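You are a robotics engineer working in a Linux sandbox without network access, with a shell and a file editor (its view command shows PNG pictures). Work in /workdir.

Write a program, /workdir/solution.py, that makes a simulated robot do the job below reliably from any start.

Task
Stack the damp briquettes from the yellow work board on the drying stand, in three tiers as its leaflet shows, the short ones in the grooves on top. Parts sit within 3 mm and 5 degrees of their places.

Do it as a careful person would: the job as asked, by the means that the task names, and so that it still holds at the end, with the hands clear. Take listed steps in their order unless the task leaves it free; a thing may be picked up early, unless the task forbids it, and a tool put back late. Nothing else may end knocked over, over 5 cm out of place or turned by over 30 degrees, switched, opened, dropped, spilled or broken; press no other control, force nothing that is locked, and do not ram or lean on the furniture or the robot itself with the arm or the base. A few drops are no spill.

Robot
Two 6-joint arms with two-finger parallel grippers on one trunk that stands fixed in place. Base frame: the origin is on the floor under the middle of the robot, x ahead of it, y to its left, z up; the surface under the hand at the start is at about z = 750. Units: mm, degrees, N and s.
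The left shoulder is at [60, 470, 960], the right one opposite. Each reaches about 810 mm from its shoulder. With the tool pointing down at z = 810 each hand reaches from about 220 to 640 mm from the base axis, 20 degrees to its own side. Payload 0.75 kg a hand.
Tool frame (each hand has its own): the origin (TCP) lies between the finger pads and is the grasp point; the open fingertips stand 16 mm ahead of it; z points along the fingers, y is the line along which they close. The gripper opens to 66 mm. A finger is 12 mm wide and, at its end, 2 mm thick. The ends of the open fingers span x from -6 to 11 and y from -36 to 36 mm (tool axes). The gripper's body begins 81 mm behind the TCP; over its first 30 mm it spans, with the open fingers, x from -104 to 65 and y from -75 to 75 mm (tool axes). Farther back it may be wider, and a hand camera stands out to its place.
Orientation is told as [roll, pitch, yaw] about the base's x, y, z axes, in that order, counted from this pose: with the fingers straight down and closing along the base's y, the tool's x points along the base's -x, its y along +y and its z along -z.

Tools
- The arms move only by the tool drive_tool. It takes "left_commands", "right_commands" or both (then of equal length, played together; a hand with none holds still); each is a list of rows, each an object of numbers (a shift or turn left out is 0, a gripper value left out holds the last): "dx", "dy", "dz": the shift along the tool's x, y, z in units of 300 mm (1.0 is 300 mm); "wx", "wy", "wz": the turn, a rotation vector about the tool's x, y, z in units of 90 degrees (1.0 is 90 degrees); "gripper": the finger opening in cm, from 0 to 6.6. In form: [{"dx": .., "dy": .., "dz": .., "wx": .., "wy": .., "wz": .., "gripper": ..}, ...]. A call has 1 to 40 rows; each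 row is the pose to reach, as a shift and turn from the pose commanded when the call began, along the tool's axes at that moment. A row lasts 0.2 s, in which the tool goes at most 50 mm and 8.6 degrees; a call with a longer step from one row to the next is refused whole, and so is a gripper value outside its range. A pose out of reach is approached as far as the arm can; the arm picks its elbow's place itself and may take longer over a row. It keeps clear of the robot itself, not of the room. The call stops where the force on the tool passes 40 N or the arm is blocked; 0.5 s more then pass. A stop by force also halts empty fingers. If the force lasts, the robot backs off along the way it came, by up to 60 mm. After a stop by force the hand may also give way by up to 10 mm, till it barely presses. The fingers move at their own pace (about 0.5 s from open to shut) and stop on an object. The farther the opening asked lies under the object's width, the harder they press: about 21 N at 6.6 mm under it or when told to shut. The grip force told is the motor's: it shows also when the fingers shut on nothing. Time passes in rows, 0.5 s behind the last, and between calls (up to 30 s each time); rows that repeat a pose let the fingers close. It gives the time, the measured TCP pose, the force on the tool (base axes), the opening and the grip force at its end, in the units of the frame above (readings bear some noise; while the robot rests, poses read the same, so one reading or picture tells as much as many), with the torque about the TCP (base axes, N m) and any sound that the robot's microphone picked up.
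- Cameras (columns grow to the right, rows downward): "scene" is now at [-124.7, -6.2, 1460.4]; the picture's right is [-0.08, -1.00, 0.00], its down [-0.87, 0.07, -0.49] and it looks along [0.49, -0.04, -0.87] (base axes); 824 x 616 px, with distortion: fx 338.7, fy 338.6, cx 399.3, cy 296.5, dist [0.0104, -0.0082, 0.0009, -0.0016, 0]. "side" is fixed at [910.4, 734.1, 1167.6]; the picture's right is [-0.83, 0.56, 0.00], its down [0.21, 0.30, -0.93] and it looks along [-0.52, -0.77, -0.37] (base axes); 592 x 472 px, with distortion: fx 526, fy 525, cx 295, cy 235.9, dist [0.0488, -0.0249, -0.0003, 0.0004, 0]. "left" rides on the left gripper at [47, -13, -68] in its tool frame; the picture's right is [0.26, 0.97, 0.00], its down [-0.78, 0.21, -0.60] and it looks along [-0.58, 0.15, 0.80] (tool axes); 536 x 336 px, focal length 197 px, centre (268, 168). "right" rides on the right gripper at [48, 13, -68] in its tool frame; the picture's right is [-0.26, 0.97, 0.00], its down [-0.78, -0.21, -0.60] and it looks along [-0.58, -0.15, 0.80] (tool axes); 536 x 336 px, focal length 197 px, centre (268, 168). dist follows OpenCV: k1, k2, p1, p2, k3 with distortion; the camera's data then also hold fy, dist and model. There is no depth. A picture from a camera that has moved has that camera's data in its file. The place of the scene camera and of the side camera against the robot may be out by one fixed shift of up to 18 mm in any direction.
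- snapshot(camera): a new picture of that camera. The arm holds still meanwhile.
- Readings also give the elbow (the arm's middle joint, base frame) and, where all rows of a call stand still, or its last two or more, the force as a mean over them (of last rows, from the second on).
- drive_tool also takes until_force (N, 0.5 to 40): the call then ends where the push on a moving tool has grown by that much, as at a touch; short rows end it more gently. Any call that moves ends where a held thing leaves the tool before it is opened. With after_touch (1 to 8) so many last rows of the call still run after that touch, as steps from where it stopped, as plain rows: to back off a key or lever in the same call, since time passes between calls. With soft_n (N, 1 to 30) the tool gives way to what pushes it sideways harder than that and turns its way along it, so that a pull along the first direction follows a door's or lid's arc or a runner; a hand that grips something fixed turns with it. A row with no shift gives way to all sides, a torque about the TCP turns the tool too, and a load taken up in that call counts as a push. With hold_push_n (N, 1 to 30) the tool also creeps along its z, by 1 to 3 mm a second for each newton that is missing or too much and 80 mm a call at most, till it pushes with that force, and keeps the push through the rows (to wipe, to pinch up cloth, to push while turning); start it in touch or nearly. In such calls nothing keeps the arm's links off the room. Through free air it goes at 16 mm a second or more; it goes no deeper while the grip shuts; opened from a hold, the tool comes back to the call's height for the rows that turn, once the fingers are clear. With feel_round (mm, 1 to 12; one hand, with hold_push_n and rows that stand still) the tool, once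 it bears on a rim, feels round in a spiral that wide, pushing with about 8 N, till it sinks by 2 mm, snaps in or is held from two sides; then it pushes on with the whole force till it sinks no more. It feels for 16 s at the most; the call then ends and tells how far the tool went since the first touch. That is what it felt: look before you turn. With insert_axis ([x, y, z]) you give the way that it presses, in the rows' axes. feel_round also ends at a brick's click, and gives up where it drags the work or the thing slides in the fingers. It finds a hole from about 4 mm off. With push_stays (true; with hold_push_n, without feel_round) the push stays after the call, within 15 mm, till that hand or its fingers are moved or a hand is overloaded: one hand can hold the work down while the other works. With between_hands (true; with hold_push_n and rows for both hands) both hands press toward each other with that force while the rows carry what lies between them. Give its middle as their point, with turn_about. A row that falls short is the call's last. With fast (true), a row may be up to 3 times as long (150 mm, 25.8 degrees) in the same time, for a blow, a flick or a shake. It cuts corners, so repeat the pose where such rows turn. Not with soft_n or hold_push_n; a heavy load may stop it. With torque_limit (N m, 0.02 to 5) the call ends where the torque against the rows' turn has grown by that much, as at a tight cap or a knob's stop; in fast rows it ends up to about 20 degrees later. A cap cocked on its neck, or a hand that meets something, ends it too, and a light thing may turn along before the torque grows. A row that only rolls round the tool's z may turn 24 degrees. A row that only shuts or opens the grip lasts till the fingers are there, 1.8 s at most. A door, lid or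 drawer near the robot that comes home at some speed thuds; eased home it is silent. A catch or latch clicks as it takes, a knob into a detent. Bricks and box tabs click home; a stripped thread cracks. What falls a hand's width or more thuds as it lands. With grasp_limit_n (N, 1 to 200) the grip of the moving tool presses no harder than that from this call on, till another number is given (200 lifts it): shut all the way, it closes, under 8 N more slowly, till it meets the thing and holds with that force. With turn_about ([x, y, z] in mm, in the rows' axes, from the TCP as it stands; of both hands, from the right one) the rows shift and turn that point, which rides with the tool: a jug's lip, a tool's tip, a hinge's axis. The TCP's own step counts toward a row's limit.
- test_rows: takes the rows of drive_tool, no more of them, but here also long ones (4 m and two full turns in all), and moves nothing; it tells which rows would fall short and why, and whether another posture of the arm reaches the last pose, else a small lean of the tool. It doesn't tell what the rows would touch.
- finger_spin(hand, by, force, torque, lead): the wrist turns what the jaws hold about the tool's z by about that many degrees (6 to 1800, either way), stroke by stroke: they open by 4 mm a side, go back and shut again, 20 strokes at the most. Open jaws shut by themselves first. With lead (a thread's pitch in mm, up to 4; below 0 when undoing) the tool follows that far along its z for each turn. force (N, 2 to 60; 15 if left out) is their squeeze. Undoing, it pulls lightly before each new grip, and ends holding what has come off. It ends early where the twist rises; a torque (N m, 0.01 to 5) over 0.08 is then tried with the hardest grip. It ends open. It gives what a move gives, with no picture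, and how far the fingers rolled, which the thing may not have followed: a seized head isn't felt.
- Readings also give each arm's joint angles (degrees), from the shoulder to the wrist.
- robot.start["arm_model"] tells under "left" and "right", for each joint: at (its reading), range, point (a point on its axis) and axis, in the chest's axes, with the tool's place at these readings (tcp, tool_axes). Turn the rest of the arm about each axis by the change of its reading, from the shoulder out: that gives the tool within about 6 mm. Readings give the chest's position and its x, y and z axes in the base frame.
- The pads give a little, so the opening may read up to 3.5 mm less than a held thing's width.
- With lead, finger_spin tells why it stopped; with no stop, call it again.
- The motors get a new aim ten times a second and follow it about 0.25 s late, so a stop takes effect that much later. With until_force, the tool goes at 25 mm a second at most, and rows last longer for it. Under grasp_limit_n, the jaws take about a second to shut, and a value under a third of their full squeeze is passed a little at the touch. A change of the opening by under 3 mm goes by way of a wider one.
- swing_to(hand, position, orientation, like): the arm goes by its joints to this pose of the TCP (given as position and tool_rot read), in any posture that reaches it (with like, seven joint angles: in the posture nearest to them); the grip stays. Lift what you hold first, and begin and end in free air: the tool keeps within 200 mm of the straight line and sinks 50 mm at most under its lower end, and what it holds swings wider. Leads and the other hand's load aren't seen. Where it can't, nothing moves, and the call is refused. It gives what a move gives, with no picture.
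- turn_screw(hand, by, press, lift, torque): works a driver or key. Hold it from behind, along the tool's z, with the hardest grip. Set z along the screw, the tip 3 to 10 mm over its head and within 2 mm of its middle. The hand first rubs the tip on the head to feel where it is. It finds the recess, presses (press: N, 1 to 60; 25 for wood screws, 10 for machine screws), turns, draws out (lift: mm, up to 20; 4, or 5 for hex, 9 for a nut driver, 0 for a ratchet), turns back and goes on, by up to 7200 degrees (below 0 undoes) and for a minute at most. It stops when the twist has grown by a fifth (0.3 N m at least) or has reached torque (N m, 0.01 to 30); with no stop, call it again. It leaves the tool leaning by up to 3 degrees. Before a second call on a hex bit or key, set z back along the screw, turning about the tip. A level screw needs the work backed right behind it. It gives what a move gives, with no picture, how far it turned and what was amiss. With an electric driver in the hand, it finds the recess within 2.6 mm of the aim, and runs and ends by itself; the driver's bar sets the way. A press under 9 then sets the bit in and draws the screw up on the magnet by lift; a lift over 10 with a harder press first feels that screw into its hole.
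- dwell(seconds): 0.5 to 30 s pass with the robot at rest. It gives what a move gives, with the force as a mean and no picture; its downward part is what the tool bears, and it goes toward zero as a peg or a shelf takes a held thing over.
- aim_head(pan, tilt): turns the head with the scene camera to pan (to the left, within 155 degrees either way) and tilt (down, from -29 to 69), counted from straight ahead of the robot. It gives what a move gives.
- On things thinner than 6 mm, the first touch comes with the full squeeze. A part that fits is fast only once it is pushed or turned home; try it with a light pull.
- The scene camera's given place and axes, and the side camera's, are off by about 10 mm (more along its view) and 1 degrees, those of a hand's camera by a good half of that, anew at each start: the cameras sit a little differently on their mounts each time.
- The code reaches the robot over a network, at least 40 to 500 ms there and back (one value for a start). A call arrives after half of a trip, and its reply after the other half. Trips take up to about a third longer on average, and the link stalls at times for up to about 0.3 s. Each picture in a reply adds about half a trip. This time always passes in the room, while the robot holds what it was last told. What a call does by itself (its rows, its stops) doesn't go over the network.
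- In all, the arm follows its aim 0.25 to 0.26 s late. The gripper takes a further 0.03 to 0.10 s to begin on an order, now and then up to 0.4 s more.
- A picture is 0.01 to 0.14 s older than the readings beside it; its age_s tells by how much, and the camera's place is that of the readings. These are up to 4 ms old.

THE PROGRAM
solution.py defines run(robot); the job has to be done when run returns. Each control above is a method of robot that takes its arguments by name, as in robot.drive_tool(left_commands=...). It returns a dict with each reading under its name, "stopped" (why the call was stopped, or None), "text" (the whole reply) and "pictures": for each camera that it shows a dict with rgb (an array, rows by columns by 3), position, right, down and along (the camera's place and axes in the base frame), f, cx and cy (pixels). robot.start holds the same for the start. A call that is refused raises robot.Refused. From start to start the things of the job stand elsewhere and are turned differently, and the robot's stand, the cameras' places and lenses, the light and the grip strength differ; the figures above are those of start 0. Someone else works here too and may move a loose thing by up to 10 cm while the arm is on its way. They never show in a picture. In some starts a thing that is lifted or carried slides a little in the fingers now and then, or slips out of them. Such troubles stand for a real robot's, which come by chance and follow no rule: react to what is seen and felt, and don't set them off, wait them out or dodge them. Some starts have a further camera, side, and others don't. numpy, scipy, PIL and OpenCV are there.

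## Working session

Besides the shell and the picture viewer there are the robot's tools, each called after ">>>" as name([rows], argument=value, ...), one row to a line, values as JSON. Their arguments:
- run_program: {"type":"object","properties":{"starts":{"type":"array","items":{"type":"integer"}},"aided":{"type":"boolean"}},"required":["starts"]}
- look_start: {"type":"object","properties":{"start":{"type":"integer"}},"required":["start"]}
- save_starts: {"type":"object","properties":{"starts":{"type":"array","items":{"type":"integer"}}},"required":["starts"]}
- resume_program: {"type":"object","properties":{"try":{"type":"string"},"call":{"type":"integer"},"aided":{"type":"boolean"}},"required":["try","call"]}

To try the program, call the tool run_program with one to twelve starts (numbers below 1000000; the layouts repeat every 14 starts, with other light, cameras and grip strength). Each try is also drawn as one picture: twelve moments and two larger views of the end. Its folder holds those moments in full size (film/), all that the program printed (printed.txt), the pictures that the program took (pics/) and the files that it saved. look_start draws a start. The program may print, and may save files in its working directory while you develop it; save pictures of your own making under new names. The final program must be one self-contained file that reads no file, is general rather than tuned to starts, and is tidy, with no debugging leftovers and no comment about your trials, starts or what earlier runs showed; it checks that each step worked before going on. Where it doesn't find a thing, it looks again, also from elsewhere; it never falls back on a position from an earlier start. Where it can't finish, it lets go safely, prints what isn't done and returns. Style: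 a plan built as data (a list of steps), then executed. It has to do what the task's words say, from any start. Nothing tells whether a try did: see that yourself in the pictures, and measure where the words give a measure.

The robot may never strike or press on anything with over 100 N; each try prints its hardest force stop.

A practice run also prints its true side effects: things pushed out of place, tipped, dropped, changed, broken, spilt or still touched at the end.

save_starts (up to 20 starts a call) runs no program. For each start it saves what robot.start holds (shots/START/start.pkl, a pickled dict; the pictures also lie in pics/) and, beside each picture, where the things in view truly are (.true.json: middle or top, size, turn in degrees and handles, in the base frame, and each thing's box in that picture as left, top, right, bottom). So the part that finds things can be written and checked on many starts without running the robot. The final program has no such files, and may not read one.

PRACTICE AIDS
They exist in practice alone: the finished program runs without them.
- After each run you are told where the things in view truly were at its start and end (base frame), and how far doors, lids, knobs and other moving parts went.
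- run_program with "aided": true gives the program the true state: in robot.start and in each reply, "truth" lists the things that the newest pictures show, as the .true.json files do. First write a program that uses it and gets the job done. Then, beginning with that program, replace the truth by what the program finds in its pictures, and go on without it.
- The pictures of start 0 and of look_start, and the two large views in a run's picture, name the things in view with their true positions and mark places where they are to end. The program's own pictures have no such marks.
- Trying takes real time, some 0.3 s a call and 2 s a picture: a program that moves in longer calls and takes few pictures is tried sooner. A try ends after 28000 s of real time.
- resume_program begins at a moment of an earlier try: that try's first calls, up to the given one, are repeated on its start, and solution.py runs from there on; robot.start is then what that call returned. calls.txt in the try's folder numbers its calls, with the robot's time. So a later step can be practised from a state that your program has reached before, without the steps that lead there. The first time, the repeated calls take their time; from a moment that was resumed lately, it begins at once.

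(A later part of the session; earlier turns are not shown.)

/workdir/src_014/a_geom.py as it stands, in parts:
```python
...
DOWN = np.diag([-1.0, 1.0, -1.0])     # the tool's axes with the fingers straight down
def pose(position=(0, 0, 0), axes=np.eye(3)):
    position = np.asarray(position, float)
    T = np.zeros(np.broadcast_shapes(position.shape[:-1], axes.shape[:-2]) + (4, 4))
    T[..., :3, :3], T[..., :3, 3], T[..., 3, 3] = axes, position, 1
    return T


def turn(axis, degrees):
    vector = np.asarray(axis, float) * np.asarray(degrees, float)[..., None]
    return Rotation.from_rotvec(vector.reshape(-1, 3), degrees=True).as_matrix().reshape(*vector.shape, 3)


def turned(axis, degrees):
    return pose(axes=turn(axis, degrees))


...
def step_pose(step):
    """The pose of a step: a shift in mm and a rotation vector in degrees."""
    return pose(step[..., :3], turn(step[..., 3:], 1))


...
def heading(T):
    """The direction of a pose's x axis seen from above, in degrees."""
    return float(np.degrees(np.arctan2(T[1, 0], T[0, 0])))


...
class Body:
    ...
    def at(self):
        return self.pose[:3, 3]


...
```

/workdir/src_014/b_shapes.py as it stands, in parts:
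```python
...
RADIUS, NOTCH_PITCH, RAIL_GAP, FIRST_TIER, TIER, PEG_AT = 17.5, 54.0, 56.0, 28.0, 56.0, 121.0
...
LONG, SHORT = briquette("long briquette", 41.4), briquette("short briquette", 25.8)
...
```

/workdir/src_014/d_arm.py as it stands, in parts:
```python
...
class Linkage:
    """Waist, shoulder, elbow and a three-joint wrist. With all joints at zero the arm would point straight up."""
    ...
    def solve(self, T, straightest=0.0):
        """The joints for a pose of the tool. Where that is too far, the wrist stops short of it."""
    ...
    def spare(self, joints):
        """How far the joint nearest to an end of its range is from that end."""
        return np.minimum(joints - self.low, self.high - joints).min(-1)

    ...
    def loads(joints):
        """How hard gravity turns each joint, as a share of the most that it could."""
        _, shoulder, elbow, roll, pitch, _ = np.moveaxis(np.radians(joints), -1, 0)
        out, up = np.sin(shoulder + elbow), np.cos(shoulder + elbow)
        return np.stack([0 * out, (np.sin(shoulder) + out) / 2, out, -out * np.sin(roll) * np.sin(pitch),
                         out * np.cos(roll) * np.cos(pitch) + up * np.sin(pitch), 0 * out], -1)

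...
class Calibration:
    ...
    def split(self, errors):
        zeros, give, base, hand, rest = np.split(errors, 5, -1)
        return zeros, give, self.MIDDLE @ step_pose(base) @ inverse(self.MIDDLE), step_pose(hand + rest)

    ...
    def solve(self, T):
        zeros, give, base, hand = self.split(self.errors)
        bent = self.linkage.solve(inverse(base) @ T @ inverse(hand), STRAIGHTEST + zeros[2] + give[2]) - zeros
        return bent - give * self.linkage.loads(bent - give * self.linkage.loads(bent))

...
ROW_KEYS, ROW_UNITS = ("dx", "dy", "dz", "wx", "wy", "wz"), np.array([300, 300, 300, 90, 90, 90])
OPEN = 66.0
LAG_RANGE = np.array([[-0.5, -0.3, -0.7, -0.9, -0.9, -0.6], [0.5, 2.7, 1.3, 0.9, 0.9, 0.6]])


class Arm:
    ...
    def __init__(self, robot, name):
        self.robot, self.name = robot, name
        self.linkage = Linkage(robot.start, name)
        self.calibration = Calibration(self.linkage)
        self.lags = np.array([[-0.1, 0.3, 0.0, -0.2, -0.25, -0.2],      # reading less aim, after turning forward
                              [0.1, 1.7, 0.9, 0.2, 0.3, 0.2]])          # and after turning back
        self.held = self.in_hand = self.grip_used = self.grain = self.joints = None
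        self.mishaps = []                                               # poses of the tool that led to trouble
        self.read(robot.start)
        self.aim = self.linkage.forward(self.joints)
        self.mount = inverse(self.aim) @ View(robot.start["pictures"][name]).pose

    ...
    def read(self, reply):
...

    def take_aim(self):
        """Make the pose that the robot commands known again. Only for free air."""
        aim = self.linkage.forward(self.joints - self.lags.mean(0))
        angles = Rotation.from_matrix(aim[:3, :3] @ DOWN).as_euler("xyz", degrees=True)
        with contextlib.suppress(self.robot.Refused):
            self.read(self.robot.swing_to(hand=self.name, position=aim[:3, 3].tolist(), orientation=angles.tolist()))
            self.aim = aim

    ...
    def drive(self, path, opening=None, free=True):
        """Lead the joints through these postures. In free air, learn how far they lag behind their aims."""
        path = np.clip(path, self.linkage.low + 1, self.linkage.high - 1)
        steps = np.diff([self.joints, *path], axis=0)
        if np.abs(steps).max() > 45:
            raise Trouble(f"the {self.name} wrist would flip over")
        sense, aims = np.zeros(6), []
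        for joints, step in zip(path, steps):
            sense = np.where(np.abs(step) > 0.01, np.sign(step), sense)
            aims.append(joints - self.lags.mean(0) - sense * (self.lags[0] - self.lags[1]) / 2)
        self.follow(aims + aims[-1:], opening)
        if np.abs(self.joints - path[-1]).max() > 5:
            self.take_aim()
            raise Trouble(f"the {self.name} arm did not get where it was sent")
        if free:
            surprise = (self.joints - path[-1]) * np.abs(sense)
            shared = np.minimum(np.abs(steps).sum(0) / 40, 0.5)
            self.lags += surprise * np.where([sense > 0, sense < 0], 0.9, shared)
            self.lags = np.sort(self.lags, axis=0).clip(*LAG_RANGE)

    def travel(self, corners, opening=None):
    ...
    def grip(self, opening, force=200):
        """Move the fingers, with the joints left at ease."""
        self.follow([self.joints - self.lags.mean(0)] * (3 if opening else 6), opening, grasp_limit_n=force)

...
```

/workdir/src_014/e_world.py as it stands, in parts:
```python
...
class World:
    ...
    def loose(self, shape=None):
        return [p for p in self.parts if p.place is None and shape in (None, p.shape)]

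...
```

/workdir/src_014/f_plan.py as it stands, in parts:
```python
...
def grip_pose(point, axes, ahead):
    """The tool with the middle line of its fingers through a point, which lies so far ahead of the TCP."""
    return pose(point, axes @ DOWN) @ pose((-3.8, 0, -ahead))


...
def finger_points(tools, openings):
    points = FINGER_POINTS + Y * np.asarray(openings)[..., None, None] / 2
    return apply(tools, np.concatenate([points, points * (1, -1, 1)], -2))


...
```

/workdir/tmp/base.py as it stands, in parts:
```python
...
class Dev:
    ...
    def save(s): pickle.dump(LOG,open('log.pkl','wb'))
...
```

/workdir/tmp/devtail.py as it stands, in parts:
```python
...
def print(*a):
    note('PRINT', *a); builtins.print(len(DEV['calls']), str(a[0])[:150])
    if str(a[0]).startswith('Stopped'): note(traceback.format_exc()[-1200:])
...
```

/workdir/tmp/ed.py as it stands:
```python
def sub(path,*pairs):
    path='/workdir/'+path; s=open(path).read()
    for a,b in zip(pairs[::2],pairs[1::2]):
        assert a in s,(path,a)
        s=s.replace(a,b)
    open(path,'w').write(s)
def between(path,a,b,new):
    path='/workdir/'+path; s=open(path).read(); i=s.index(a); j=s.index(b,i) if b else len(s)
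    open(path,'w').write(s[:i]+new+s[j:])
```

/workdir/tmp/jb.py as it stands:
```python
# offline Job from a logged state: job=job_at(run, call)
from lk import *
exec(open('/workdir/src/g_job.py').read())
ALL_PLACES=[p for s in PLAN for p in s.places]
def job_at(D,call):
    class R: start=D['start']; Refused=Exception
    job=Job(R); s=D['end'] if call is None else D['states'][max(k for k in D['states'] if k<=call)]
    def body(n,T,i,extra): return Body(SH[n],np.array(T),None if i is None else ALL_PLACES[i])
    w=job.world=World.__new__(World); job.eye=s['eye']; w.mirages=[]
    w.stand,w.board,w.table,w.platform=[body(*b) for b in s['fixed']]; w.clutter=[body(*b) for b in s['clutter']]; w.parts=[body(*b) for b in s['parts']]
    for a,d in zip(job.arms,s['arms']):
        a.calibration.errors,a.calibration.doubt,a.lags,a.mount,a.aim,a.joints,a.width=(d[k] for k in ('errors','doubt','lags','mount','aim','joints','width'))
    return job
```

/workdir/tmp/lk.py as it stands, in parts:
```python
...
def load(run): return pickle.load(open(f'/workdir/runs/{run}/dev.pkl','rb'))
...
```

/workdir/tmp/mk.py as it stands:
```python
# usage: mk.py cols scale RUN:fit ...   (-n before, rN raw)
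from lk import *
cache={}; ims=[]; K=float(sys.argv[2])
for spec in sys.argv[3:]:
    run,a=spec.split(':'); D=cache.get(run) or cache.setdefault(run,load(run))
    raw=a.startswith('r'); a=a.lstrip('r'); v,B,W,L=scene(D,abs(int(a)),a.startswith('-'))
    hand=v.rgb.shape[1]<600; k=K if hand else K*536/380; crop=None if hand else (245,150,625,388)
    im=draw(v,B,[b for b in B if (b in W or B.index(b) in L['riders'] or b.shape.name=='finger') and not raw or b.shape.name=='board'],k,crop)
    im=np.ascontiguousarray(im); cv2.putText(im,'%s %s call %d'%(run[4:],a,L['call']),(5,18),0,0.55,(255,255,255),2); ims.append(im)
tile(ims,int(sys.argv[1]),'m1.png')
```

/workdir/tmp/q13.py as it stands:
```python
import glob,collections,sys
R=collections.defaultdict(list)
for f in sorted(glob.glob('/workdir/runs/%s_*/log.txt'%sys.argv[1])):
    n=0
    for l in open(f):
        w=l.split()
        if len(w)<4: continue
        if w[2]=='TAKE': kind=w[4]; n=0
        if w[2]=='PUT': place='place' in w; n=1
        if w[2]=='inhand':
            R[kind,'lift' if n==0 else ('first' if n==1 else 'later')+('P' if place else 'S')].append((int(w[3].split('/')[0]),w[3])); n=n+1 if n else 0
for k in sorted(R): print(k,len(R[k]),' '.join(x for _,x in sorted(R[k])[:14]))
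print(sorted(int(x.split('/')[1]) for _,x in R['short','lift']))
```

```bash
cd /workdir/tmp && awk '$1>=555 && $1<=611' ../runs/014_start49/log.txt | grep -v "step 0.0 0.0 0.0" | cut -c1-210
```

```text
555 926     drive r 1 miss -0.9 -0.7 -1.8 -0.2 0.2 -0.2 dq -0.03 0.18 0.00 0.00 -0.50 -0.08 err 0.03 0.15 0.03 -0.07 0.16 0.22 F -3 -2 2
556 927     drive r 1 miss 1.9 1.4 1.5 0.0 -0.2 0.2 dq 0.00 -0.10 -0.09 -0.06 -0.16 -0.10 err 0.01 0.24 -0.76 -0.03 0.30 -0.31 F -6 -5 0
557 928     drive r 1 miss -0.8 -0.2 -1.9 -0.0 0.3 -0.3 dq 0.00 0.05 0.11 0.16 0.41 0.00 err -0.02 0.24 -0.14 0.23 0.19 0.11 F -1 -2 2
558 930    grip (0, 16) 54.2 15.9
559 932     drive r 5 miss -3.6 -2.8 -15.5 -0.9 1.3 0.2 dq -0.00 -2.81 -0.61 0.61 3.27 -1.20 err -0.05 1.42 0.17 0.23 -0.12 -0.30 F 1 1 -5
560 932   fit#355 step -0.1 -0.1 -0.1 0.0 0.0 -0.0 | bo79/24 0.0s
560 932    inhand 57/47 at 237.8 205.5 27.0 | -3.8 -0.0 11.6 axis -0.006 -1.000 -0.006 up 0.21 0.00 -0.98 w 54.2
560 932 PUT right short 467 -25 777 hd -0  z -0.00 0.31 -0.95 grip 0.0 -1.3 12.1 q 44 66 45 15 60 -55
561 938     drive r 19 miss 1.0 -1.4 1.6 -0.0 -0.3 -0.3 dq 2.54 0.20 -4.54 32.32 -0.01 -116.26 err -0.08 -0.40 0.46 -0.27 -0.31 0.27 F 2 2 1
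562 938   fit#366 step -0.6 -0.0 -0.0 -0.1 -0.0 0.1 | st96/79 bo100/37 RA100/11 RA78/12 0.4s
562 938    inhand 57/47 at 123.6 133.1 50.6 | -3.8 -0.0 11.6 axis -0.006 -1.000 -0.006 up 0.21 0.00 -0.98 w 54.2
563 940     drive r 4 miss -1.8 -2.3 -3.4 -0.7 0.7 -0.0 dq 0.06 2.43 0.43 0.68 -2.53 -1.23 err -0.04 0.33 -0.10 -0.15 0.72 0.23 F -5 -6 1
564 941     drive r 1 miss 2.0 1.2 0.9 0.3 -0.2 0.0 dq 0.07 0.13 -0.08 0.03 -0.82 -0.08 err -0.08 0.19 -0.49 0.12 -0.08 -0.15 F -7 -8 1
565 942     drive r 1 miss 0.6 -0.6 0.4 -0.2 -0.3 0.2 dq 0.04 0.03 0.10 -0.03 0.41 0.00 err 0.01 -0.11 0.12 -0.32 -0.11 -0.09 F -2 -1 0
566 942   fit#367 step 0.1 0.0 -0.2 -0.0 0.0 -0.0 | st91/61 bo100/23 RA100/11 0.2s
566 942    inhand 57/47 at 123.4 132.7 21.2 | -3.8 -0.0 11.6 axis -0.006 -1.000 -0.006 up 0.21 0.00 -0.98 w 54.2
567 944    grip (62.2,) 62.4 0.2
568 946     drive r 6 miss 0.2 1.2 2.1 0.2 -0.2 0.2 dq -0.92 -5.30 2.71 -0.21 2.73 -0.18 err 0.06 -0.12 -0.14 0.05 0.01 -0.13 F 8 8 -2
569 946   fit#368 step -0.1 0.1 0.0 0.0 -0.0 -0.0 | st97/104 bo100/43 RA94/17 RA90/24 sh11/70 0.5s
569 946 PLACED  lags -0.10 0.67 0.24 -0.20 -0.31 0.01 0.20 2.26 0.40 -0.15 0.47 0.11
571 954     drive r 30 miss -3.0 2.7 5.3 -0.8 -1.3 0.1 dq -83.19 -72.25 46.54 -14.62 34.58 15.70 err -0.18 -1.58 0.25 0.23 -0.18 -0.24 F 3 -2 3
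571 954 SCENE
572 954 SURVEY [0, 0, 0] cpu 137
574 961     drive l 23 miss -1.8 0.7 -7.0 1.0 0.8 -0.1 dq -78.36 47.21 -30.55 0.33 -26.46 -51.08 err -0.16 0.76 -0.01 0.23 0.48 -0.14 F -5 5 -1
575 961   fit#371 step 0.3 -0.2 -0.1 0.0 0.1 0.0 | st100/16 bo100/99 0.1s
576 964     drive l 8 miss -0.2 1.8 0.5 0.2 0.3 0.1 dq 9.62 9.15 -10.81 -0.15 -14.61 9.50 err 0.13 -0.07 -0.06 -0.00 0.45 -0.01 F -7 4 -1
578 968     drive l 12 miss 3.8 1.0 2.7 -0.8 -0.5 0.4 dq -24.38 -18.85 23.82 -0.32 19.71 5.88 err 0.49 -0.48 0.19 -0.02 -0.60 0.15 F 0 0 3
579 968   fit#378 step 0.3 0.6 0.1 0.0 0.0 -0.1 | st100/40 bo100/94 RA100/26 RA89/7 RA79/16 LO76/57 LO20/23 SH33/19 SH67/31 LO95/38 0.7s
580 972     drive l 11 miss -0.5 -1.0 1.4 -0.1 0.1 -0.3 dq 38.02 0.00 0.50 -0.06 0.39 8.48 err -0.10 -0.07 -0.16 -0.12 0.27 0.20 F 1 -1 2
581 972   fit#383 step -0.0 0.0 0.0 -0.0 0.0 -0.0 | st100/31 bo100/55 0.0s
582 974     drive l 8 miss 0.6 -3.4 -5.2 -0.1 0.3 -0.1 dq 5.18 13.08 -17.85 -0.02 -10.22 4.94 err -0.27 0.69 -0.19 -0.18 -0.24 -0.14 F -8 2 -0
583 974   fit#388 step -0.0 0.0 -0.0 -0.0 -0.0 -0.0 | bo100/66 0.0s
584 978     drive l 12 miss -0.5 -0.0 3.9 -0.3 -0.4 -0.3 dq -15.60 -41.90 53.53 0.36 3.07 -15.81 err -0.04 -0.73 -0.08 -0.02 0.29 0.26 F 4 -2 -1
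585 978   fit#394 step -0.2 -0.2 0.2 -0.0 0.0 -0.1 | st99/130 bo100/114 LO100/11 0.3s
586 983     drive l 13 miss 0.7 -1.6 -2.7 -0.2 0.1 0.1 dq 65.36 -8.11 -17.55 0.18 27.46 37.79 err -0.31 0.03 0.49 -0.10 -0.32 -0.41 F 1 1 -2
588 989     drive r 24 miss -0.3 2.8 -1.7 0.2 -0.1 0.2 dq 79.78 50.89 -29.90 -0.66 -27.28 46.89 err 0.24 0.24 -0.04 0.07 -0.42 0.05 F 2 1 3
589 989   fit#400 step 0.3 0.1 -0.1 -0.0 0.0 -0.1 | st97/39 bo100/75 lo67/64 0.1s
589 989 TAKE left short 467 -44 776 hd -1  z -0.01 -0.50 -0.87 grip 0.0 3.8 6.0 q -46 68 45 -28 47 58
591 996     drive r 24 miss -1.0 1.8 2.7 0.1 -0.2 0.1 dq -79.84 -49.56 29.69 0.37 27.88 -46.71 err 0.01 -0.34 -0.25 0.21 0.51 -0.06 F 4 -2 3
593 1003     drive l 27 miss -5.2 -0.4 -2.0 0.3 0.0 -0.6 dq -79.65 65.26 -40.79 -28.49 -43.65 23.36 err -0.41 -0.27 0.81 0.08 -0.19 0.31 F -5 6 2
594 1003   fit#405 step 0.0 0.3 0.0 -0.0 0.1 0.0 | st98/48 bo100/67 RA100/22 LO100/8 sh100/66 0.2s
595 1005     drive l 5 miss 2.7 1.8 0.2 0.1 0.3 0.2 dq -1.51 5.80 -4.20 0.31 -3.48 -3.42 err 0.35 0.24 -0.55 0.02 0.63 -0.10 F -5 6 2
596 1005   fit#410 step -0.1 0.0 -0.1 0.0 0.0 -0.0 | st91/33 bo100/57 sh92/61 0.1s
597 1007     drive l 5 miss 0.6 0.2 0.3 -0.1 -0.4 -0.1 dq -1.63 4.68 -3.65 0.61 -2.40 -2.34 err -0.01 -0.18 0.36 0.06 -0.49 0.26 F -5 6 2
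598 1008     drive l 1 miss 0.1 -1.0 0.2 -0.1 -0.0 0.2 dq -0.18 0.30 0.00 -0.09 -0.54 -0.06 err -0.08 0.08 -0.18 0.09 -0.07 -0.35 F -1 1 3
599 1010    grip (0, 16) 54.2 15.9
600 1011     drive l 4 miss -1.1 2.6 -16.1 1.2 1.1 0.0 dq -0.00 -2.98 -0.25 1.43 2.88 -2.04 err 0.10 1.90 -0.93 0.25 0.67 -0.32 F 2 -1 -4
601 1011   fit#411 step -0.1 -0.2 -0.1 0.0 0.0 -0.0 | st56/18 bo91/43 0.1s
601 1011    inhand 87/54 at 139.2 130.4 31.7 | 2.9 0.0 5.4 axis 0.001 -1.000 0.001 up 0.00 -0.00 -1.00 w 54.2
601 1011 PUT left short 337 152 940 hd -0 place z -0.00 0.00 -1.00 grip 0.0 2.9 5.4 q -50 23 87 -0 70 37
602 1016     drive l 14 miss 0.2 -2.2 2.0 -0.8 -0.4 -0.2 dq -3.98 -44.72 35.54 25.72 28.64 -14.36 err -0.06 -0.30 0.04 -0.23 -0.61 0.23 F 0 -1 2
603 1016   fit#413 step 0.3 0.1 0.6 -0.0 0.0 -0.0 | bo100/64 RA93/24 RA92/10 LO60/15 LO38/10 SH74/18 SH71/8 LO84/61 0.6s
603 1016    inhand 87/54 at -52.1 0.4 213.3 | 2.9 0.0 5.4 axis 0.001 -1.000 0.001 up 0.00 -0.00 -1.00 w 54.2
604 1018     drive l 4 miss 1.5 1.1 0.4 -0.1 0.3 0.3 dq 0.03 1.54 2.87 0.20 -3.50 -0.25 err 0.40 0.09 -0.20 -0.28 0.26 0.16 F -0 -0 2
605 1019     drive l 1 miss 0.6 0.3 0.4 0.1 -0.2 0.3 dq -0.34 0.35 0.35 0.16 -0.49 -0.05 err -0.03 -0.01 -0.08 0.27 0.07 -0.45 F 1 -0 2
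606 1020     drive l 1 miss -0.5 0.4 -0.2 -0.1 0.3 -0.3 dq -0.07 0.00 0.13 -0.06 -0.16 0.26 err 0.11 -0.02 0.08 -0.27 0.07 0.49 F 3 -4 -0
607 1020   fit#414 step -0.2 0.2 0.1 -0.0 0.0 0.0 | st76/8 bo96/51 RA80/17 LO47/17 SH96/23 SH82/12 LO78/46 0.4s
607 1020    inhand 87/54 at -54.2 -0.3 183.7 | 2.9 0.0 5.4 axis 0.001 -1.000 0.001 up 0.00 -0.00 -1.00 w 54.2
608 1021    grip (62.2,) 62.4 0.1
609 1023     drive l 6 miss -1.1 1.9 2.1 -0.1 -0.1 0.0 dq 0.01 -1.88 -5.29 0.01 7.18 -0.04 err 0.03 -0.57 0.36 0.02 0.06 0.02 F 1 -0 -3
610 1023   fit#415 step 0.3 -0.1 -0.5 0.0 0.0 0.0 | st100/13 bo100/72 RA97/23 LO75/20 LO100/35 LO52/25 SH100/18 SH89/19 LO94/62 sh72/31 0.6s
610 1023 PLACED SH -1.2 -1.0 -0.0 0.3d lags -0.13 0.30 0.06 -0.01 -0.16 0.14 0.11 1.98 0.62 0.12 0.28 0.36
611 1029     drive l 19 miss 0.8 -2.3 5.0 0.7 -0.7 0.1 dq 87.09 -29.35 14.88 0.44 15.53 -0.80 err -0.66 -0.71 -0.38 0.15 0.11 -0.75 F 2 2 2
611 1029 PRINT All briquettes are stacked.
```

```bash
cd /workdir/tmp && awk '$1>=546 && $1<=555' ../runs/014_start49/log.txt | grep -v "step 0.0 0.0 0.0" | cut -c1-170; OMP_NUM_THREADS=1 python3 mk.py 3 1.0 014_start49:354 014_start49:-356 014_start49:356 014_start49:366 014_start49:367 014_start49:368
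```

```text
547 911     drive r 28 miss -4.3 1.8 6.1 -0.5 -0.9 -0.3 dq -96.53 -49.37 31.25 -18.77 39.32 -176.60 err -0.51 -1.32 -0.11 0.20 0.42 -0.18 F 3 -2 2
547 911 SCENE
548 911 SURVEY [0, 1, 0] cpu 130
548 911 TAKE right short 538 -137 777 hd 74  z 0.30 -0.08 -0.95 grip 0.0 5.0 5.1 q 41 64 50 -18 59 62
550 921     drive r 28 miss -2.6 4.4 -3.3 -0.2 0.0 0.3 dq 83.67 68.11 -40.97 -17.80 -32.78 102.52 err 0.56 0.51 -0.29 -0.19 -0.00 0.30 F 1 2 3
551 921   fit#349 step -0.1 -0.0 0.2 -0.0 0.0 0.0 | bo100/77 sh98/61 0.0s
552 923     drive r 5 miss -1.5 0.4 -1.2 0.2 0.1 0.1 dq -1.29 4.36 -1.17 -0.43 -3.16 1.05 err 0.07 -0.18 0.58 0.13 -0.48 0.04 F -5 -5 2
553 923   fit#354 step -0.1 -0.0 0.2 -0.0 0.0 0.0 | bo100/58 sh78/72 0.0s
554 925     drive r 5 miss -0.2 -1.2 -1.3 -0.1 -0.1 -0.2 dq -0.91 3.92 -1.89 -0.43 -2.12 -0.41 err -0.02 -0.02 0.33 -0.24 -0.21 0.41 F -6 -6 2
555 926     drive r 1 miss -0.9 -0.7 -1.8 -0.2 0.2 -0.2 dq -0.03 0.18 0.00 0.00 -0.50 -0.08 err 0.03 0.15 0.03 -0.07 0.16 0.22 F -3 -2 2
```

View /workdir/tmp/m1.png

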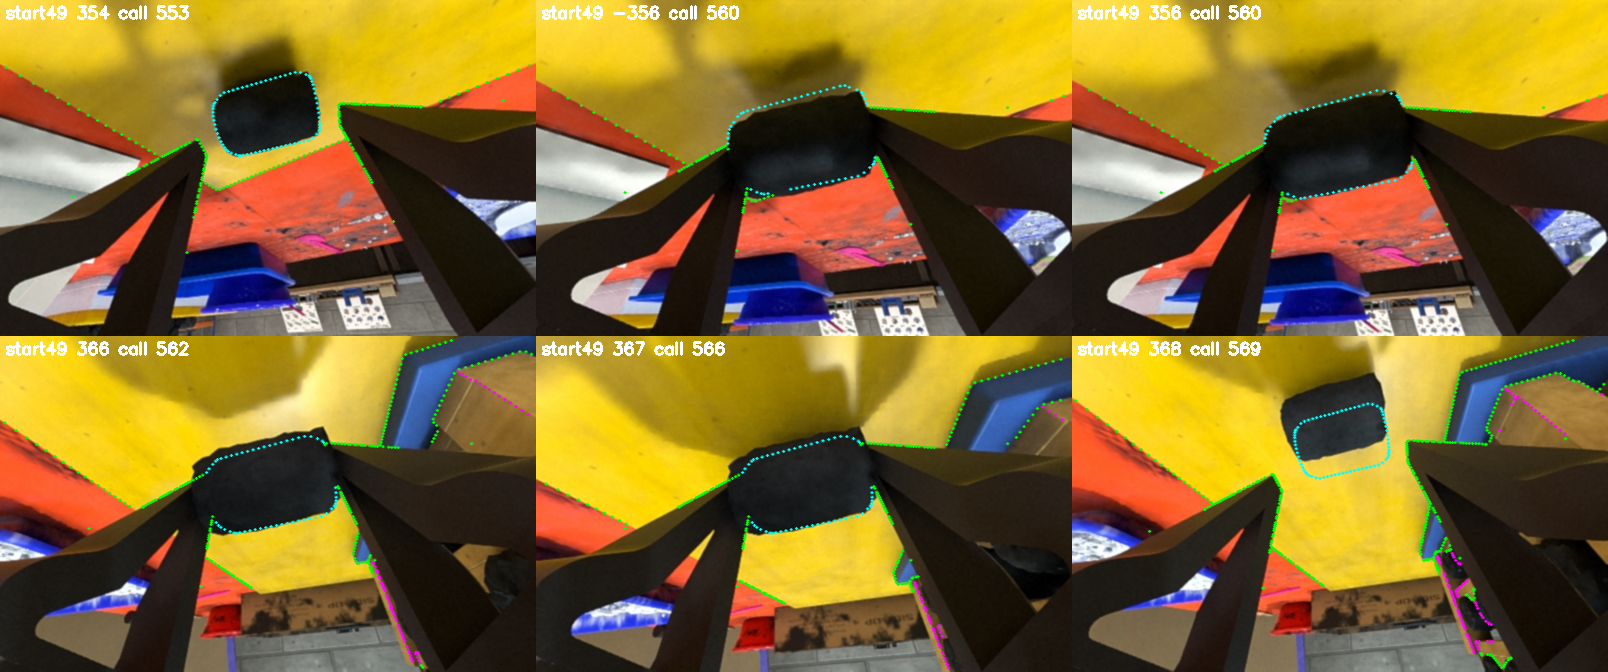

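```bash
cd /workdir/tmp && cat > q14.py <<'E'
import glob,sys,numpy as np
rows=[]
for f in sorted(glob.glob('/workdir/runs/%s_*/log.txt'%sys.argv[1])):
    L=open(f).read().split('\n')
    for i,l in enumerate(L):
        w=l.split()
        if len(w)>3 and w[2]=='TAKE': q=list(map(float,w[-6:])); kind=w[4]
        if len(w)>3 and w[2]=='grip' and w[3].startswith('(0') and 'drive' in L[i+1]:
            n=L[i+1].split(); rows.append((q[1],q[2],float(n[8]),float(n[n.index('err')+2]),float(n[n.index('err')+3]),kind=='rail',kind=='short'))
R=np.array(rows)
for lo,hi in ((0,30),(30,45),(45,55),(55,65),(65,90)):
    m=(R[:,0]>=lo)&(R[:,0]<hi); print(lo,m.sum(),'miss z',np.percentile(R[m,2],[0,10,50,90]).round(1),'sh err',np.percentile(R[m,3],[10,50,90,100]).round(2),'el',np.percentile(R[m,4],[10,50,90]).round(2))
E
python3 q14.py 011; python3 q14.py 014; python3 q13.py 014; grep -h "PLACED" ../runs/014_start4[2357]/log.txt | sed 's/.*lags//' | awk 'NR%8==0'; grep -c "grain moved" ../runs/014*/log.txt | tr '\n' ' ' | sed 's/..\/runs\/014_//g'
```

```text
0 18 miss z [-3.5 -2.6 -1.8  0.2] sh err [0.04 0.38 0.6  0.8 ] el [-0.42 -0.05  0.36]
30 48 miss z [-11.2  -8.4  -4.8  -2.5] sh err [0.4  0.63 1.   1.37] el [-0.39  0.12  0.49]
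45 38 miss z [-13.3 -11.3  -7.9  -5.2] sh err [0.59 0.86 1.32 1.56] el [-0.4   0.08  0.47]
55 52 miss z [-20.2 -16.4 -11.6  -6.3] sh err [0.72 1.18 1.58 2.11] el [-0.36  0.1   0.46]
65 35 miss z [-21.5 -18.9 -14.6  -9.2] sh err [0.76 1.3  1.64 1.86] el [-0.61  0.1   0.52]
0 20 miss z [-3.2 -2.6 -1.4  0.2] sh err [-0.03  0.3   0.73  0.83] el [-0.41 -0.08  0.29]
30 59 miss z [-10.1  -7.1  -4.1  -1.9] sh err [0.35 0.59 0.93 1.18] el [-0.34  0.06  0.41]
45 43 miss z [-12.  -10.3  -8.   -5.5] sh err [0.68 0.92 1.25 1.35] el [-0.23  0.1   0.41]
55 59 miss z [-20.  -15.8 -11.8  -9.1] sh err [0.91 1.16 1.56 1.87] el [-0.37  0.12  0.59]
65 66 miss z [-25.1 -20.5 -15.   -9.5] sh err [0.86 1.31 1.76 1.92] el [-0.4   0.05  0.66]
('long', 'firstP') 140 61/77 63/68 66/53 69/36 71/80 72/46 72/80 73/37 74/65 74/69 74/74 75/67 76/59 76/62
('long', 'firstS') 15 78/32 79/68 82/61 82/67 82/79 84/80 86/79 88/51 88/56 89/75 90/77 91/22 92/62 93/74
('long', 'laterP') 203 62/75 63/61 64/60 65/61 66/74 68/77 69/64 70/50 71/75 71/78 72/51 72/62 72/76 73/44
('long', 'laterS') 16 77/70 82/33 82/79 84/67 84/80 85/61 89/54 89/75 90/62 90/77 91/22 91/65 91/77 91/81
('long', 'lift') 155 70/74 71/69 71/77 72/18 73/67 73/74 73/77 73/79 73/81 74/67 74/80 74/82 75/71 75/80
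('rail', 'firstP') 46 79/102 81/89 85/108 85/132 86/111 86/77 86/90 86/94 87/108 87/113 87/99 88/102 88/103 88/109
('rail', 'firstS') 6 84/112 86/60 94/135 95/146 96/42 99/82
('rail', 'laterP') 109 80/104 81/112 82/107 83/81 84/70 84/87 85/116 85/133 85/91 86/109 86/114 86/119 86/127 86/57
('rail', 'laterS') 6 88/112 88/62 94/146 96/138 97/42 99/81
('rail', 'lift') 52 70/117 71/119 74/100 78/97 82/102 84/67 85/92 86/112 86/115 86/125 86/73 86/92 87/101 87/114
('short', 'firstP') 31 62/19 65/43 65/55 75/51 75/52 77/53 79/52 79/56 80/55 81/53 82/55 82/56 83/54 84/51
('short', 'firstS') 10 57/47 75/55 75/55 82/56 89/55 89/56 89/57 92/53 92/60 93/54
('short', 'laterP') 39 65/43 65/55 75/51 75/52 77/53 77/53 79/52 79/56 80/55 81/53 81/53 82/55 82/56 83/54
('short', 'laterS') 10 57/47 75/55 75/55 82/56 89/55 89/56 89/57 92/53 92/60 93/54
('short', 'lift') 40 57/47 65/43 65/55 75/51 75/52 75/55 75/55 77/53 79/52 79/56 80/55 81/53 82/55 82/56
[43, 47, 51, 51, 51, 52, 52, 53, 53, 53, 53, 53, 53, 54, 54, 54, 54, 54, 54, 54, 55, 55, 55, 55, 55, 55, 55, 55, 55, 55, 55, 56, 56, 56, 56, 56, 56, 56, 56, 57]
 -0.17 0.18 0.33 -0.05 -0.67 -0.27 0.04 1.39 1.25 0.07 0.01 -0.16
 -0.18 0.70 -0.14 -0.28 -0.07 -0.04 0.26 2.37 0.89 0.04 0.34 0.02
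 -0.10 0.32 0.03 -0.06 -0.32 0.01 0.11 1.32 1.12 0.27 0.20 0.25
 -0.23 0.35 0.09 0.16 0.15 -0.31 -0.06 2.22 0.30 0.24 0.38 -0.09
 0.09 0.62 0.27 -0.35 -0.24 -0.03 0.16 2.29 1.21 -0.03 0.54 0.08
 -0.07 0.28 0.07 -0.13 -0.36 -0.15 0.16 1.47 0.94 0.28 0.47 0.36
 -0.14 -0.18 0.02 -0.05 -0.14 0.05 0.17 1.57 0.94 0.23 0.04 0.15
 -0.18 0.12 0.23 -0.11 -0.23 0.03 0.17 1.77 0.91 0.13 -0.03 0.28
 -0.31 0.16 0.43 -0.28 -0.12 -0.19 0.04 1.80 0.77 0.09 -0.11 0.45
 -0.28 0.16 0.13 0.02 -0.21 -0.13 0.09 2.10 1.18 0.04 0.16 0.29
 -0.10 0.45 0.15 -0.35 -0.08 -0.09 0.22 1.98 0.61 0.02 0.42 -0.03
start42/log.txt:1 start43/log.txt:0 start45/log.txt:0 start46/log.txt:0 start47/log.txt:0 start49/log.txt:0 start50/log.txt:0 start51/log.txt:0 start52/log.txt:0 start53/log.txt:0 start54/log.txt:0 start55/log.txt:0 
```

```bash
cd /workdir/tmp && cat > q15.py <<'E'
from lk import *
import glob
exec(open('../src/d_arm.py').read()) if 'Linkage' not in globals() else None
rows=[]
for d in sorted(glob.glob('../runs/%s_*'%sys.argv[1])):
    D=load(d.split('/')[-1]); st=int(d.split('start')[1]); aim={}; L={h:Linkage(D['start'],h) for h in ('left','right')}; q={}
    for name,kw,rep in D['calls']:
        if rep.get('stopped'): break
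        if name=='swing_to': aim[kw['hand']]=pose(kw['position'],Rotation.from_euler('xyz',kw['orientation'],degrees=True).as_matrix()@DOWN)
        if name=='drive_tool':
            h='left' if 'left_commands' in kw else 'right'
            if h not in aim: continue
            A=aim[h]@step_pose(np.array([[r[k] for k in ROW_KEYS] for r in kw[h+'_commands']])*ROW_UNITS); qa=L[h].solve(np.array([aim[h],*A])); aim[h]=A[-1]
            J=L[h].solve(pose(rep[h+'_position'],Rotation.from_euler('xyz',rep[h+'_tool_rot'],degrees=True).as_matrix()@DOWN))
            if h in q and len(A)>3 and np.abs(qa[-1]-qa[-2]).max()<1e-6 and np.abs(qa[-1]-qa[1]).max()>0.1:
                last=qa[-1]-qa[max(len(qa)-5,0)]; mono=np.sign(qa[-2]-qa[-3])==np.sign(last)
                rows.append(np.r_[st,h=='left',np.where(mono&(np.abs(J-q[h])>0.7)&(np.abs(last)>0.4),np.sign(last),0),J-qa[-1],Linkage.loads(J),J])
            q[h]=J
R=np.array(rows); np.save('lags.npy',R); print(len(R))
for j in range(6):
    for s in (1,-1):
        m=R[:,2+j]==s; x=R[m,14+j]; y=R[m,8+j]; key=R[m,0]*2+R[m,1]
        c=np.linalg.lstsq(np.c_[np.ones(m.sum()),x],y,rcond=None)[0]; res=y-c[0]-c[1]*x
        per=[np.linalg.lstsq(np.c_[np.ones((key==k).sum()),x[key==k]],y[key==k],rcond=None) for k in np.unique(key)]
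        print(j,s,m.sum(),'load %.2f..%.2f'%(x.min(),x.max()),'fit',c.round(2),'sd %.2f -> %.2f'%(y.std(),res.std()),'per-arm slope sd %.2f'%np.std([p[0][1] for p in per]),'range',np.percentile(y,[0.5,99.5]).round(2))
E
OMP_NUM_THREADS=1 python3 q15.py 014
```

```text
2104
0 1 87 load 0.00..0.00 fit [-0.15  0.  ] sd 0.08 -> 0.08 per-arm slope sd 0.00 range [-0.35  0.1 ]
0 -1 152 load 0.00..0.00 fit [0.15 0.  ] sd 0.09 -> 0.09 per-arm slope sd 0.00 range [-0.01  0.46]
1 1 1000 load 0.32..0.98 fit [-0.25  0.77] sd 0.20 -> 0.17 per-arm slope sd 0.29 range [-0.11  0.9 ]
1 -1 499 load 0.31..0.97 fit [-0.12  2.73] sd 0.48 -> 0.22 per-arm slope sd 0.42 range [0.48 2.82]
2 1 881 load 0.42..1.00 fit [-0.29  0.37] sd 0.29 -> 0.29 per-arm slope sd 0.58 range [-0.8   0.95]
2 -1 441 load 0.52..1.00 fit [0.23 0.63] sd 0.34 -> 0.33 per-arm slope sd 1.31 range [-0.25  1.7 ]
3 1 206 load -0.58..0.66 fit [-0.14  0.59] sd 0.33 -> 0.29 per-arm slope sd 0.76 range [-1.17  0.91]
3 -1 118 load -0.46..0.65 fit [0.12 0.46] sd 0.27 -> 0.25 per-arm slope sd 0.93 range [-0.62  1.03]
4 1 509 load -0.58..0.74 fit [-0.18  0.23] sd 0.25 -> 0.25 per-arm slope sd 2.24 range [-0.76  0.49]
4 -1 1054 load -0.58..0.65 fit [0.22 0.25] sd 0.27 -> 0.26 per-arm slope sd 0.72 range [-0.4   1.03]
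5 1 228 load 0.00..0.00 fit [-0.14  0.  ] sd 0.27 -> 0.27 per-arm slope sd 0.00 range [-0.92  0.55]
5 -1 333 load 0.00..0.00 fit [0.16 0.  ] sd 0.29 -> 0.29 per-arm slope sd 0.00 range [-0.82  0.84]
```

```bash
cd /workdir/tmp && cat > q16.py <<'E'
from lk import *
import glob
SAG=np.array([[0,0.77,0.4,0.55,0.25,0],[0,2.73,0.6,0.55,0.25,0]]); L0=np.array([[-0.15,-0.25,-0.3,-0.14,-0.18,-0.14],[0.15,-0.12,0.25,0.12,0.22,0.16]])
seqs=[]
for d in sorted(glob.glob('../runs/%s_*'%sys.argv[1])):
    D=load(d.split('/')[-1]); aim={}; L={h:Linkage(D['start'],h) for h in ('left','right')}; seq={'left':[],'right':[]}
    dq={int(l.split()[0]):np.array(l.split()[13:19],float) for l in D['log'] if ' drive ' in l}
    for n,(name,kw,rep) in enumerate(D['calls'],1):
        if name=='swing_to': aim[kw['hand']]=pose(kw['position'],Rotation.from_euler('xyz',kw['orientation'],degrees=True).as_matrix()@DOWN)
        if name=='drive_tool':
            h='left' if 'left_commands' in kw else 'right'
            if h not in aim: continue
            A=aim[h]@step_pose(np.array([[r[k] for k in ROW_KEYS] for r in kw[h+'_commands']])*ROW_UNITS); qa=L[h].solve(np.array([aim[h],*A])); aim[h]=A[-1]
            J=L[h].solve(pose(rep[h+'_position'],Rotation.from_euler('xyz',rep[h+'_tool_rot'],degrees=True).as_matrix()@DOWN))
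            if n in dq and len(A)<12 and abs(rep[h+'_wrist_force'][2])<9: seq[h].append((np.sign(dq[n])*(np.abs(dq[n])>0.02),J-qa[-1],Linkage.loads(J),len(A)<4))
    seqs+=seq.values()
for sag in (0,1):
  for g,sh in ((0.9,0),(0.6,0),(0.4,0),(0.2,0),(0.4,0.2),(0.2,0.1),(0.6,0.4),(0.1,0.05)):
    E=[[[] for _ in range(6)] for _ in range(2)]
    for s in seqs:
        lag=L0.copy()+(0 if sag else SAG*0.7)
        for sense,y,ld,small in s:
            for j in range(6):
                if sense[j]:
                    k=int(sense[j]<0); e=y[j]-lag[k,j]-sag*SAG[k,j]*ld[j]; E[small][j].append(e); lag[k,j]+=g*e; lag[1-k,j]+=sh*e
    print(sag,g,sh,*[np.array([np.sqrt(np.mean(np.square(e))) for e in EE]).round(2) for EE in E])
E
OMP_NUM_THREADS=1 python3 q16.py 014
```

```text
0 0.9 0 [0.15 0.55 0.39 0.25 0.35 0.3 ] [0.11 0.29 0.28 0.19 0.29 0.24]
0 0.6 0 [0.14 0.49 0.36 0.23 0.31 0.27] [0.1  0.24 0.25 0.18 0.26 0.21]
0 0.4 0 [0.13 0.46 0.34 0.23 0.3  0.26] [0.1  0.23 0.25 0.17 0.25 0.2 ]
0 0.2 0 [0.13 0.43 0.33 0.23 0.28 0.24] [0.1  0.23 0.26 0.18 0.25 0.2 ]
0 0.4 0.2 [0.13 0.46 0.34 0.22 0.3  0.26] [0.1  0.23 0.25 0.17 0.25 0.2 ]
0 0.2 0.1 [0.13 0.43 0.33 0.22 0.28 0.24] [0.1  0.23 0.25 0.17 0.24 0.2 ]
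0 0.6 0.4 [0.14 0.49 0.36 0.23 0.31 0.27] [0.1  0.23 0.25 0.17 0.26 0.21]
0 0.1 0.05 [0.13 0.42 0.32 0.23 0.27 0.24] [0.1  0.23 0.26 0.18 0.25 0.19]
1 0.9 0 [0.15 0.41 0.39 0.23 0.34 0.3 ] [0.11 0.32 0.28 0.19 0.29 0.24]
1 0.6 0 [0.14 0.37 0.36 0.21 0.31 0.27] [0.1  0.28 0.25 0.17 0.26 0.21]
1 0.4 0 [0.13 0.35 0.34 0.2  0.29 0.26] [0.1  0.27 0.25 0.16 0.25 0.2 ]
1 0.2 0 [0.13 0.33 0.33 0.19 0.27 0.24] [0.1  0.26 0.25 0.16 0.24 0.2 ]
1 0.4 0.2 [0.13 0.35 0.34 0.2  0.29 0.26] [0.1  0.26 0.25 0.16 0.25 0.2 ]
1 0.2 0.1 [0.13 0.33 0.33 0.19 0.27 0.24] [0.1  0.26 0.25 0.16 0.24 0.2 ]
1 0.6 0.4 [0.14 0.38 0.36 0.21 0.3  0.27] [0.1  0.27 0.25 0.17 0.26 0.21]
1 0.1 0.05 [0.13 0.31 0.32 0.18 0.27 0.24] [0.1  0.27 0.26 0.16 0.24 0.19]
```

```bash
cd /workdir/tmp && python3 - <<'E'
exec(open('ed.py').read())
sub('src/d_arm.py',
'''LAG_RANGE = np.array([[-0.5, -0.3, -0.7, -0.9, -0.9, -0.6], [0.5, 2.7, 1.3, 0.9, 0.9, 0.6]])
''','''# A joint's reading less its aim, after turning forward and after turning back: unloaded, and the rise at full load.
LAGS = np.array([[-0.15, -0.25, -0.3, -0.15, -0.2, -0.15], [0.15, -0.1, 0.25, 0.15, 0.2, 0.15]])
SAGS = np.array([[0, 0.8, 0.4, 0.5, 0.25, 0], [0, 2.7, 0.6, 0.5, 0.25, 0]])
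LAG_SPREAD = np.array([0.3, 0.8, 0.7, 0.6, 0.6, 0.5])

''',
'''        self.lags = np.array([[-0.1, 0.3, 0.0, -0.2, -0.25, -0.2],      # reading less aim, after turning forward
                              [0.1, 1.7, 0.9, 0.2, 0.3, 0.2]])          # and after turning back
''','''        self.lags = LAGS.copy()
''',
'''        self.mishaps = []                                               # poses''','''        self.mishaps = []     # poses''',
'''    def take_aim(self):''','''    def aim_for(self, joints, sense=0):
        """What to aim at so that the joints come to rest there, turning forward (1), back (-1) or left at ease (0)."""
        forward, back = self.lags + SAGS * self.linkage.loads(joints)
        return joints - (forward + back) / 2 - sense * (forward - back) / 2

    def take_aim(self):''',
'self.linkage.forward(self.joints - self.lags.mean(0))','self.linkage.forward(self.aim_for(self.joints))',
'aims.append(joints - self.lags.mean(0) - sense * (self.lags[0] - self.lags[1]) / 2)','aims.append(self.aim_for(joints, sense))',
'''            shared = np.minimum(np.abs(steps).sum(0) / 40, 0.5)
            self.lags += surprise * np.where([sense > 0, sense < 0], 0.9, shared)
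            self.lags = np.sort(self.lags, axis=0).clip(*LAG_RANGE)
''','''            self.lags += surprise * np.where([sense > 0, sense < 0], 0.35, 0.1)
            self.lags = self.lags.clip(LAGS - LAG_SPREAD, LAGS + LAG_SPREAD)
''',
'[self.joints - self.lags.mean(0)] * (3','[self.aim_for(self.joints)] * (3')
E
grep -n "lags" ../src/*.py; cat > p6.py <<'E'
from jb import *
D=load(sys.argv[1]); job=job_at(D,None); w=job.world; arm=job.arms[1]
p=max(w.loose(LONG),key=lambda b:b.at[0]); print(p.at.round(1),round(heading(p.pose),1),arm.calibration.errors[:18].round(1), w.stand.at.round(1))
for roll in range(42,64,3):
    out=''
    for ahead,op in ((9,45),(13,42),(16,42)):
        best=[]
        for sg in (-1,1):
          for flip in (0,180):
            for shift in (-30,-15,0,15,30):
              for pitch in range(-45,46,15):
                    G=turned(Z,flip)@grip_pose(X*shift,turn(X,sg*roll)@turn(Y,pitch),ahead); q=arm.calibration.solve(p.pose@G)
                    if q[4]>8 and abs(q[3])<110 and q[2]>19: best.append((round(float(arm.linkage.spare(q)),1),round(float(finger_points(G,op)[:,2].min()+RADIUS),1),shift,pitch,*q[1:].round()))
        out+=' | '+(' '.join('%g'%x for x in max(best)) if best else '-')
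    print(roll,out)
E
OMP_NUM_THREADS=1 python3 p6.py 014_start46;  OMP_NUM_THREADS=1 python3 p6.py 011_start32
```

```text
../src/c2_search.py:11:    return cv2.warpAffine(image, move, (int(shape[1]), int(shape[0])), flags=cv2.INTER_NEAREST)
../src/d_arm.py:136:        self.lags = LAGS.copy()
../src/d_arm.py:174:        forward, back = self.lags + SAGS * self.linkage.loads(joints)
../src/d_arm.py:213:            self.lags += surprise * np.where([sense > 0, sense < 0], 0.35, 0.1)
../src/d_arm.py:214:            self.lags = self.lags.clip(LAGS - LAG_SPREAD, LAGS + LAG_SPREAD)
[ 751.2 -186.2  767.2] -59.1 [-0.2  0.  -0.1  2.  -1.5  2.5  0.  -0.  -0.3 -0.1  0.   0.   3.  -9.5 -0.7 -0.2  0.2 -0.1] [424.7  55.  759. ]
42  | - | - | -
45  | - | -2.6 -0.5 30 0 84 21 7 32 -105 | -1.3 1.7 30 0 83 23 8 31 -105
48  | -1.9 -4.9 30 0 83 25 10 27 -108 | -0.3 -1.2 30 0 82 27 11 26 -108 | 0.8 0.9 30 0 80 29 11 25 -109
51  | -0.2 -5.5 30 0 81 30 15 20 -112 | 1.2 -1.8 30 0 80 32 16 20 -113 | 2.2 0.1 30 0 79 34 16 19 -114
54  | 0.8 -6 30 0 80 34 23 15 -120 | 2.1 -2.4 30 0 79 36 24 14 -122 | 3 -0.6 30 0 78 37 26 14 -124
57  | 1.3 -6.4 30 0 80 37 39 10 -136 | 2.6 -2.9 30 0 79 39 43 10 -141 | 3.4 -1.3 30 0 78 40 46 9 -144
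60  | 1.2 -6.7 -30 0 80 38 73 9 9 | 2.4 -3.4 -30 0 79 41 80 9 2 | 3.3 -1.9 -30 0 78 42 85 9 -3
63  | 1.2 -7.9 -30 0 80 40 110 10 -28 | 1.7 -4.8 -15 0 80 41 108 11 -26 | 2.3 -3.4 0 0 79 42 110 11 151
[ 736.2 -191.3  767.4] -59.2 [-0.3 -0.  -0.2  2.  -1.6  2.7  0.  -0.  -0.  -0.   0.1  0.  -9.2 -9.   0.1 -0.1 -0.  -0.7] [412.9  54.5 759. ]
42  | - | - | -
45  | -3.8 -4.3 30 0 85 19 8 33 -106 | -1.9 -0.5 30 0 83 22 8 32 -106 | -0.7 1.7 30 0 82 25 8 31 -107
48  | -1.3 -4.9 30 0 83 26 11 26 -109 | 0.2 -1.2 30 0 81 28 12 25 -110 | 1.2 0.9 30 0 80 30 12 24 -111
51  | 0.2 -5.5 30 0 81 31 16 20 -114 | 1.5 -1.8 30 0 80 33 17 19 -116 | 2.5 0.1 30 0 79 35 18 18 -116
54  | 1.1 -6 30 0 80 34 25 15 -123 | 2.4 -2.4 30 0 79 37 27 14 -125 | 3.3 -0.6 30 0 78 38 28 13 -127
57  | 1.6 -6.4 30 0 80 37 43 10 -141 | 2.8 -2.9 30 0 78 39 47 10 -146 | 3.7 -1.3 30 0 78 41 51 9 -149
60  | 1.4 -6.7 -30 0 80 39 74 10 7 | 2.6 -3.4 -30 0 79 41 80 10 1 | 3.8 -1.9 30 0 77 43 92 8 170
63  | 1.4 -7.9 -30 0 80 41 108 11 -27 | 1.9 -4.8 -15 0 79 41 105 12 -25 | 2.7 -3.4 -15 0 79 43 109 12 -28
```

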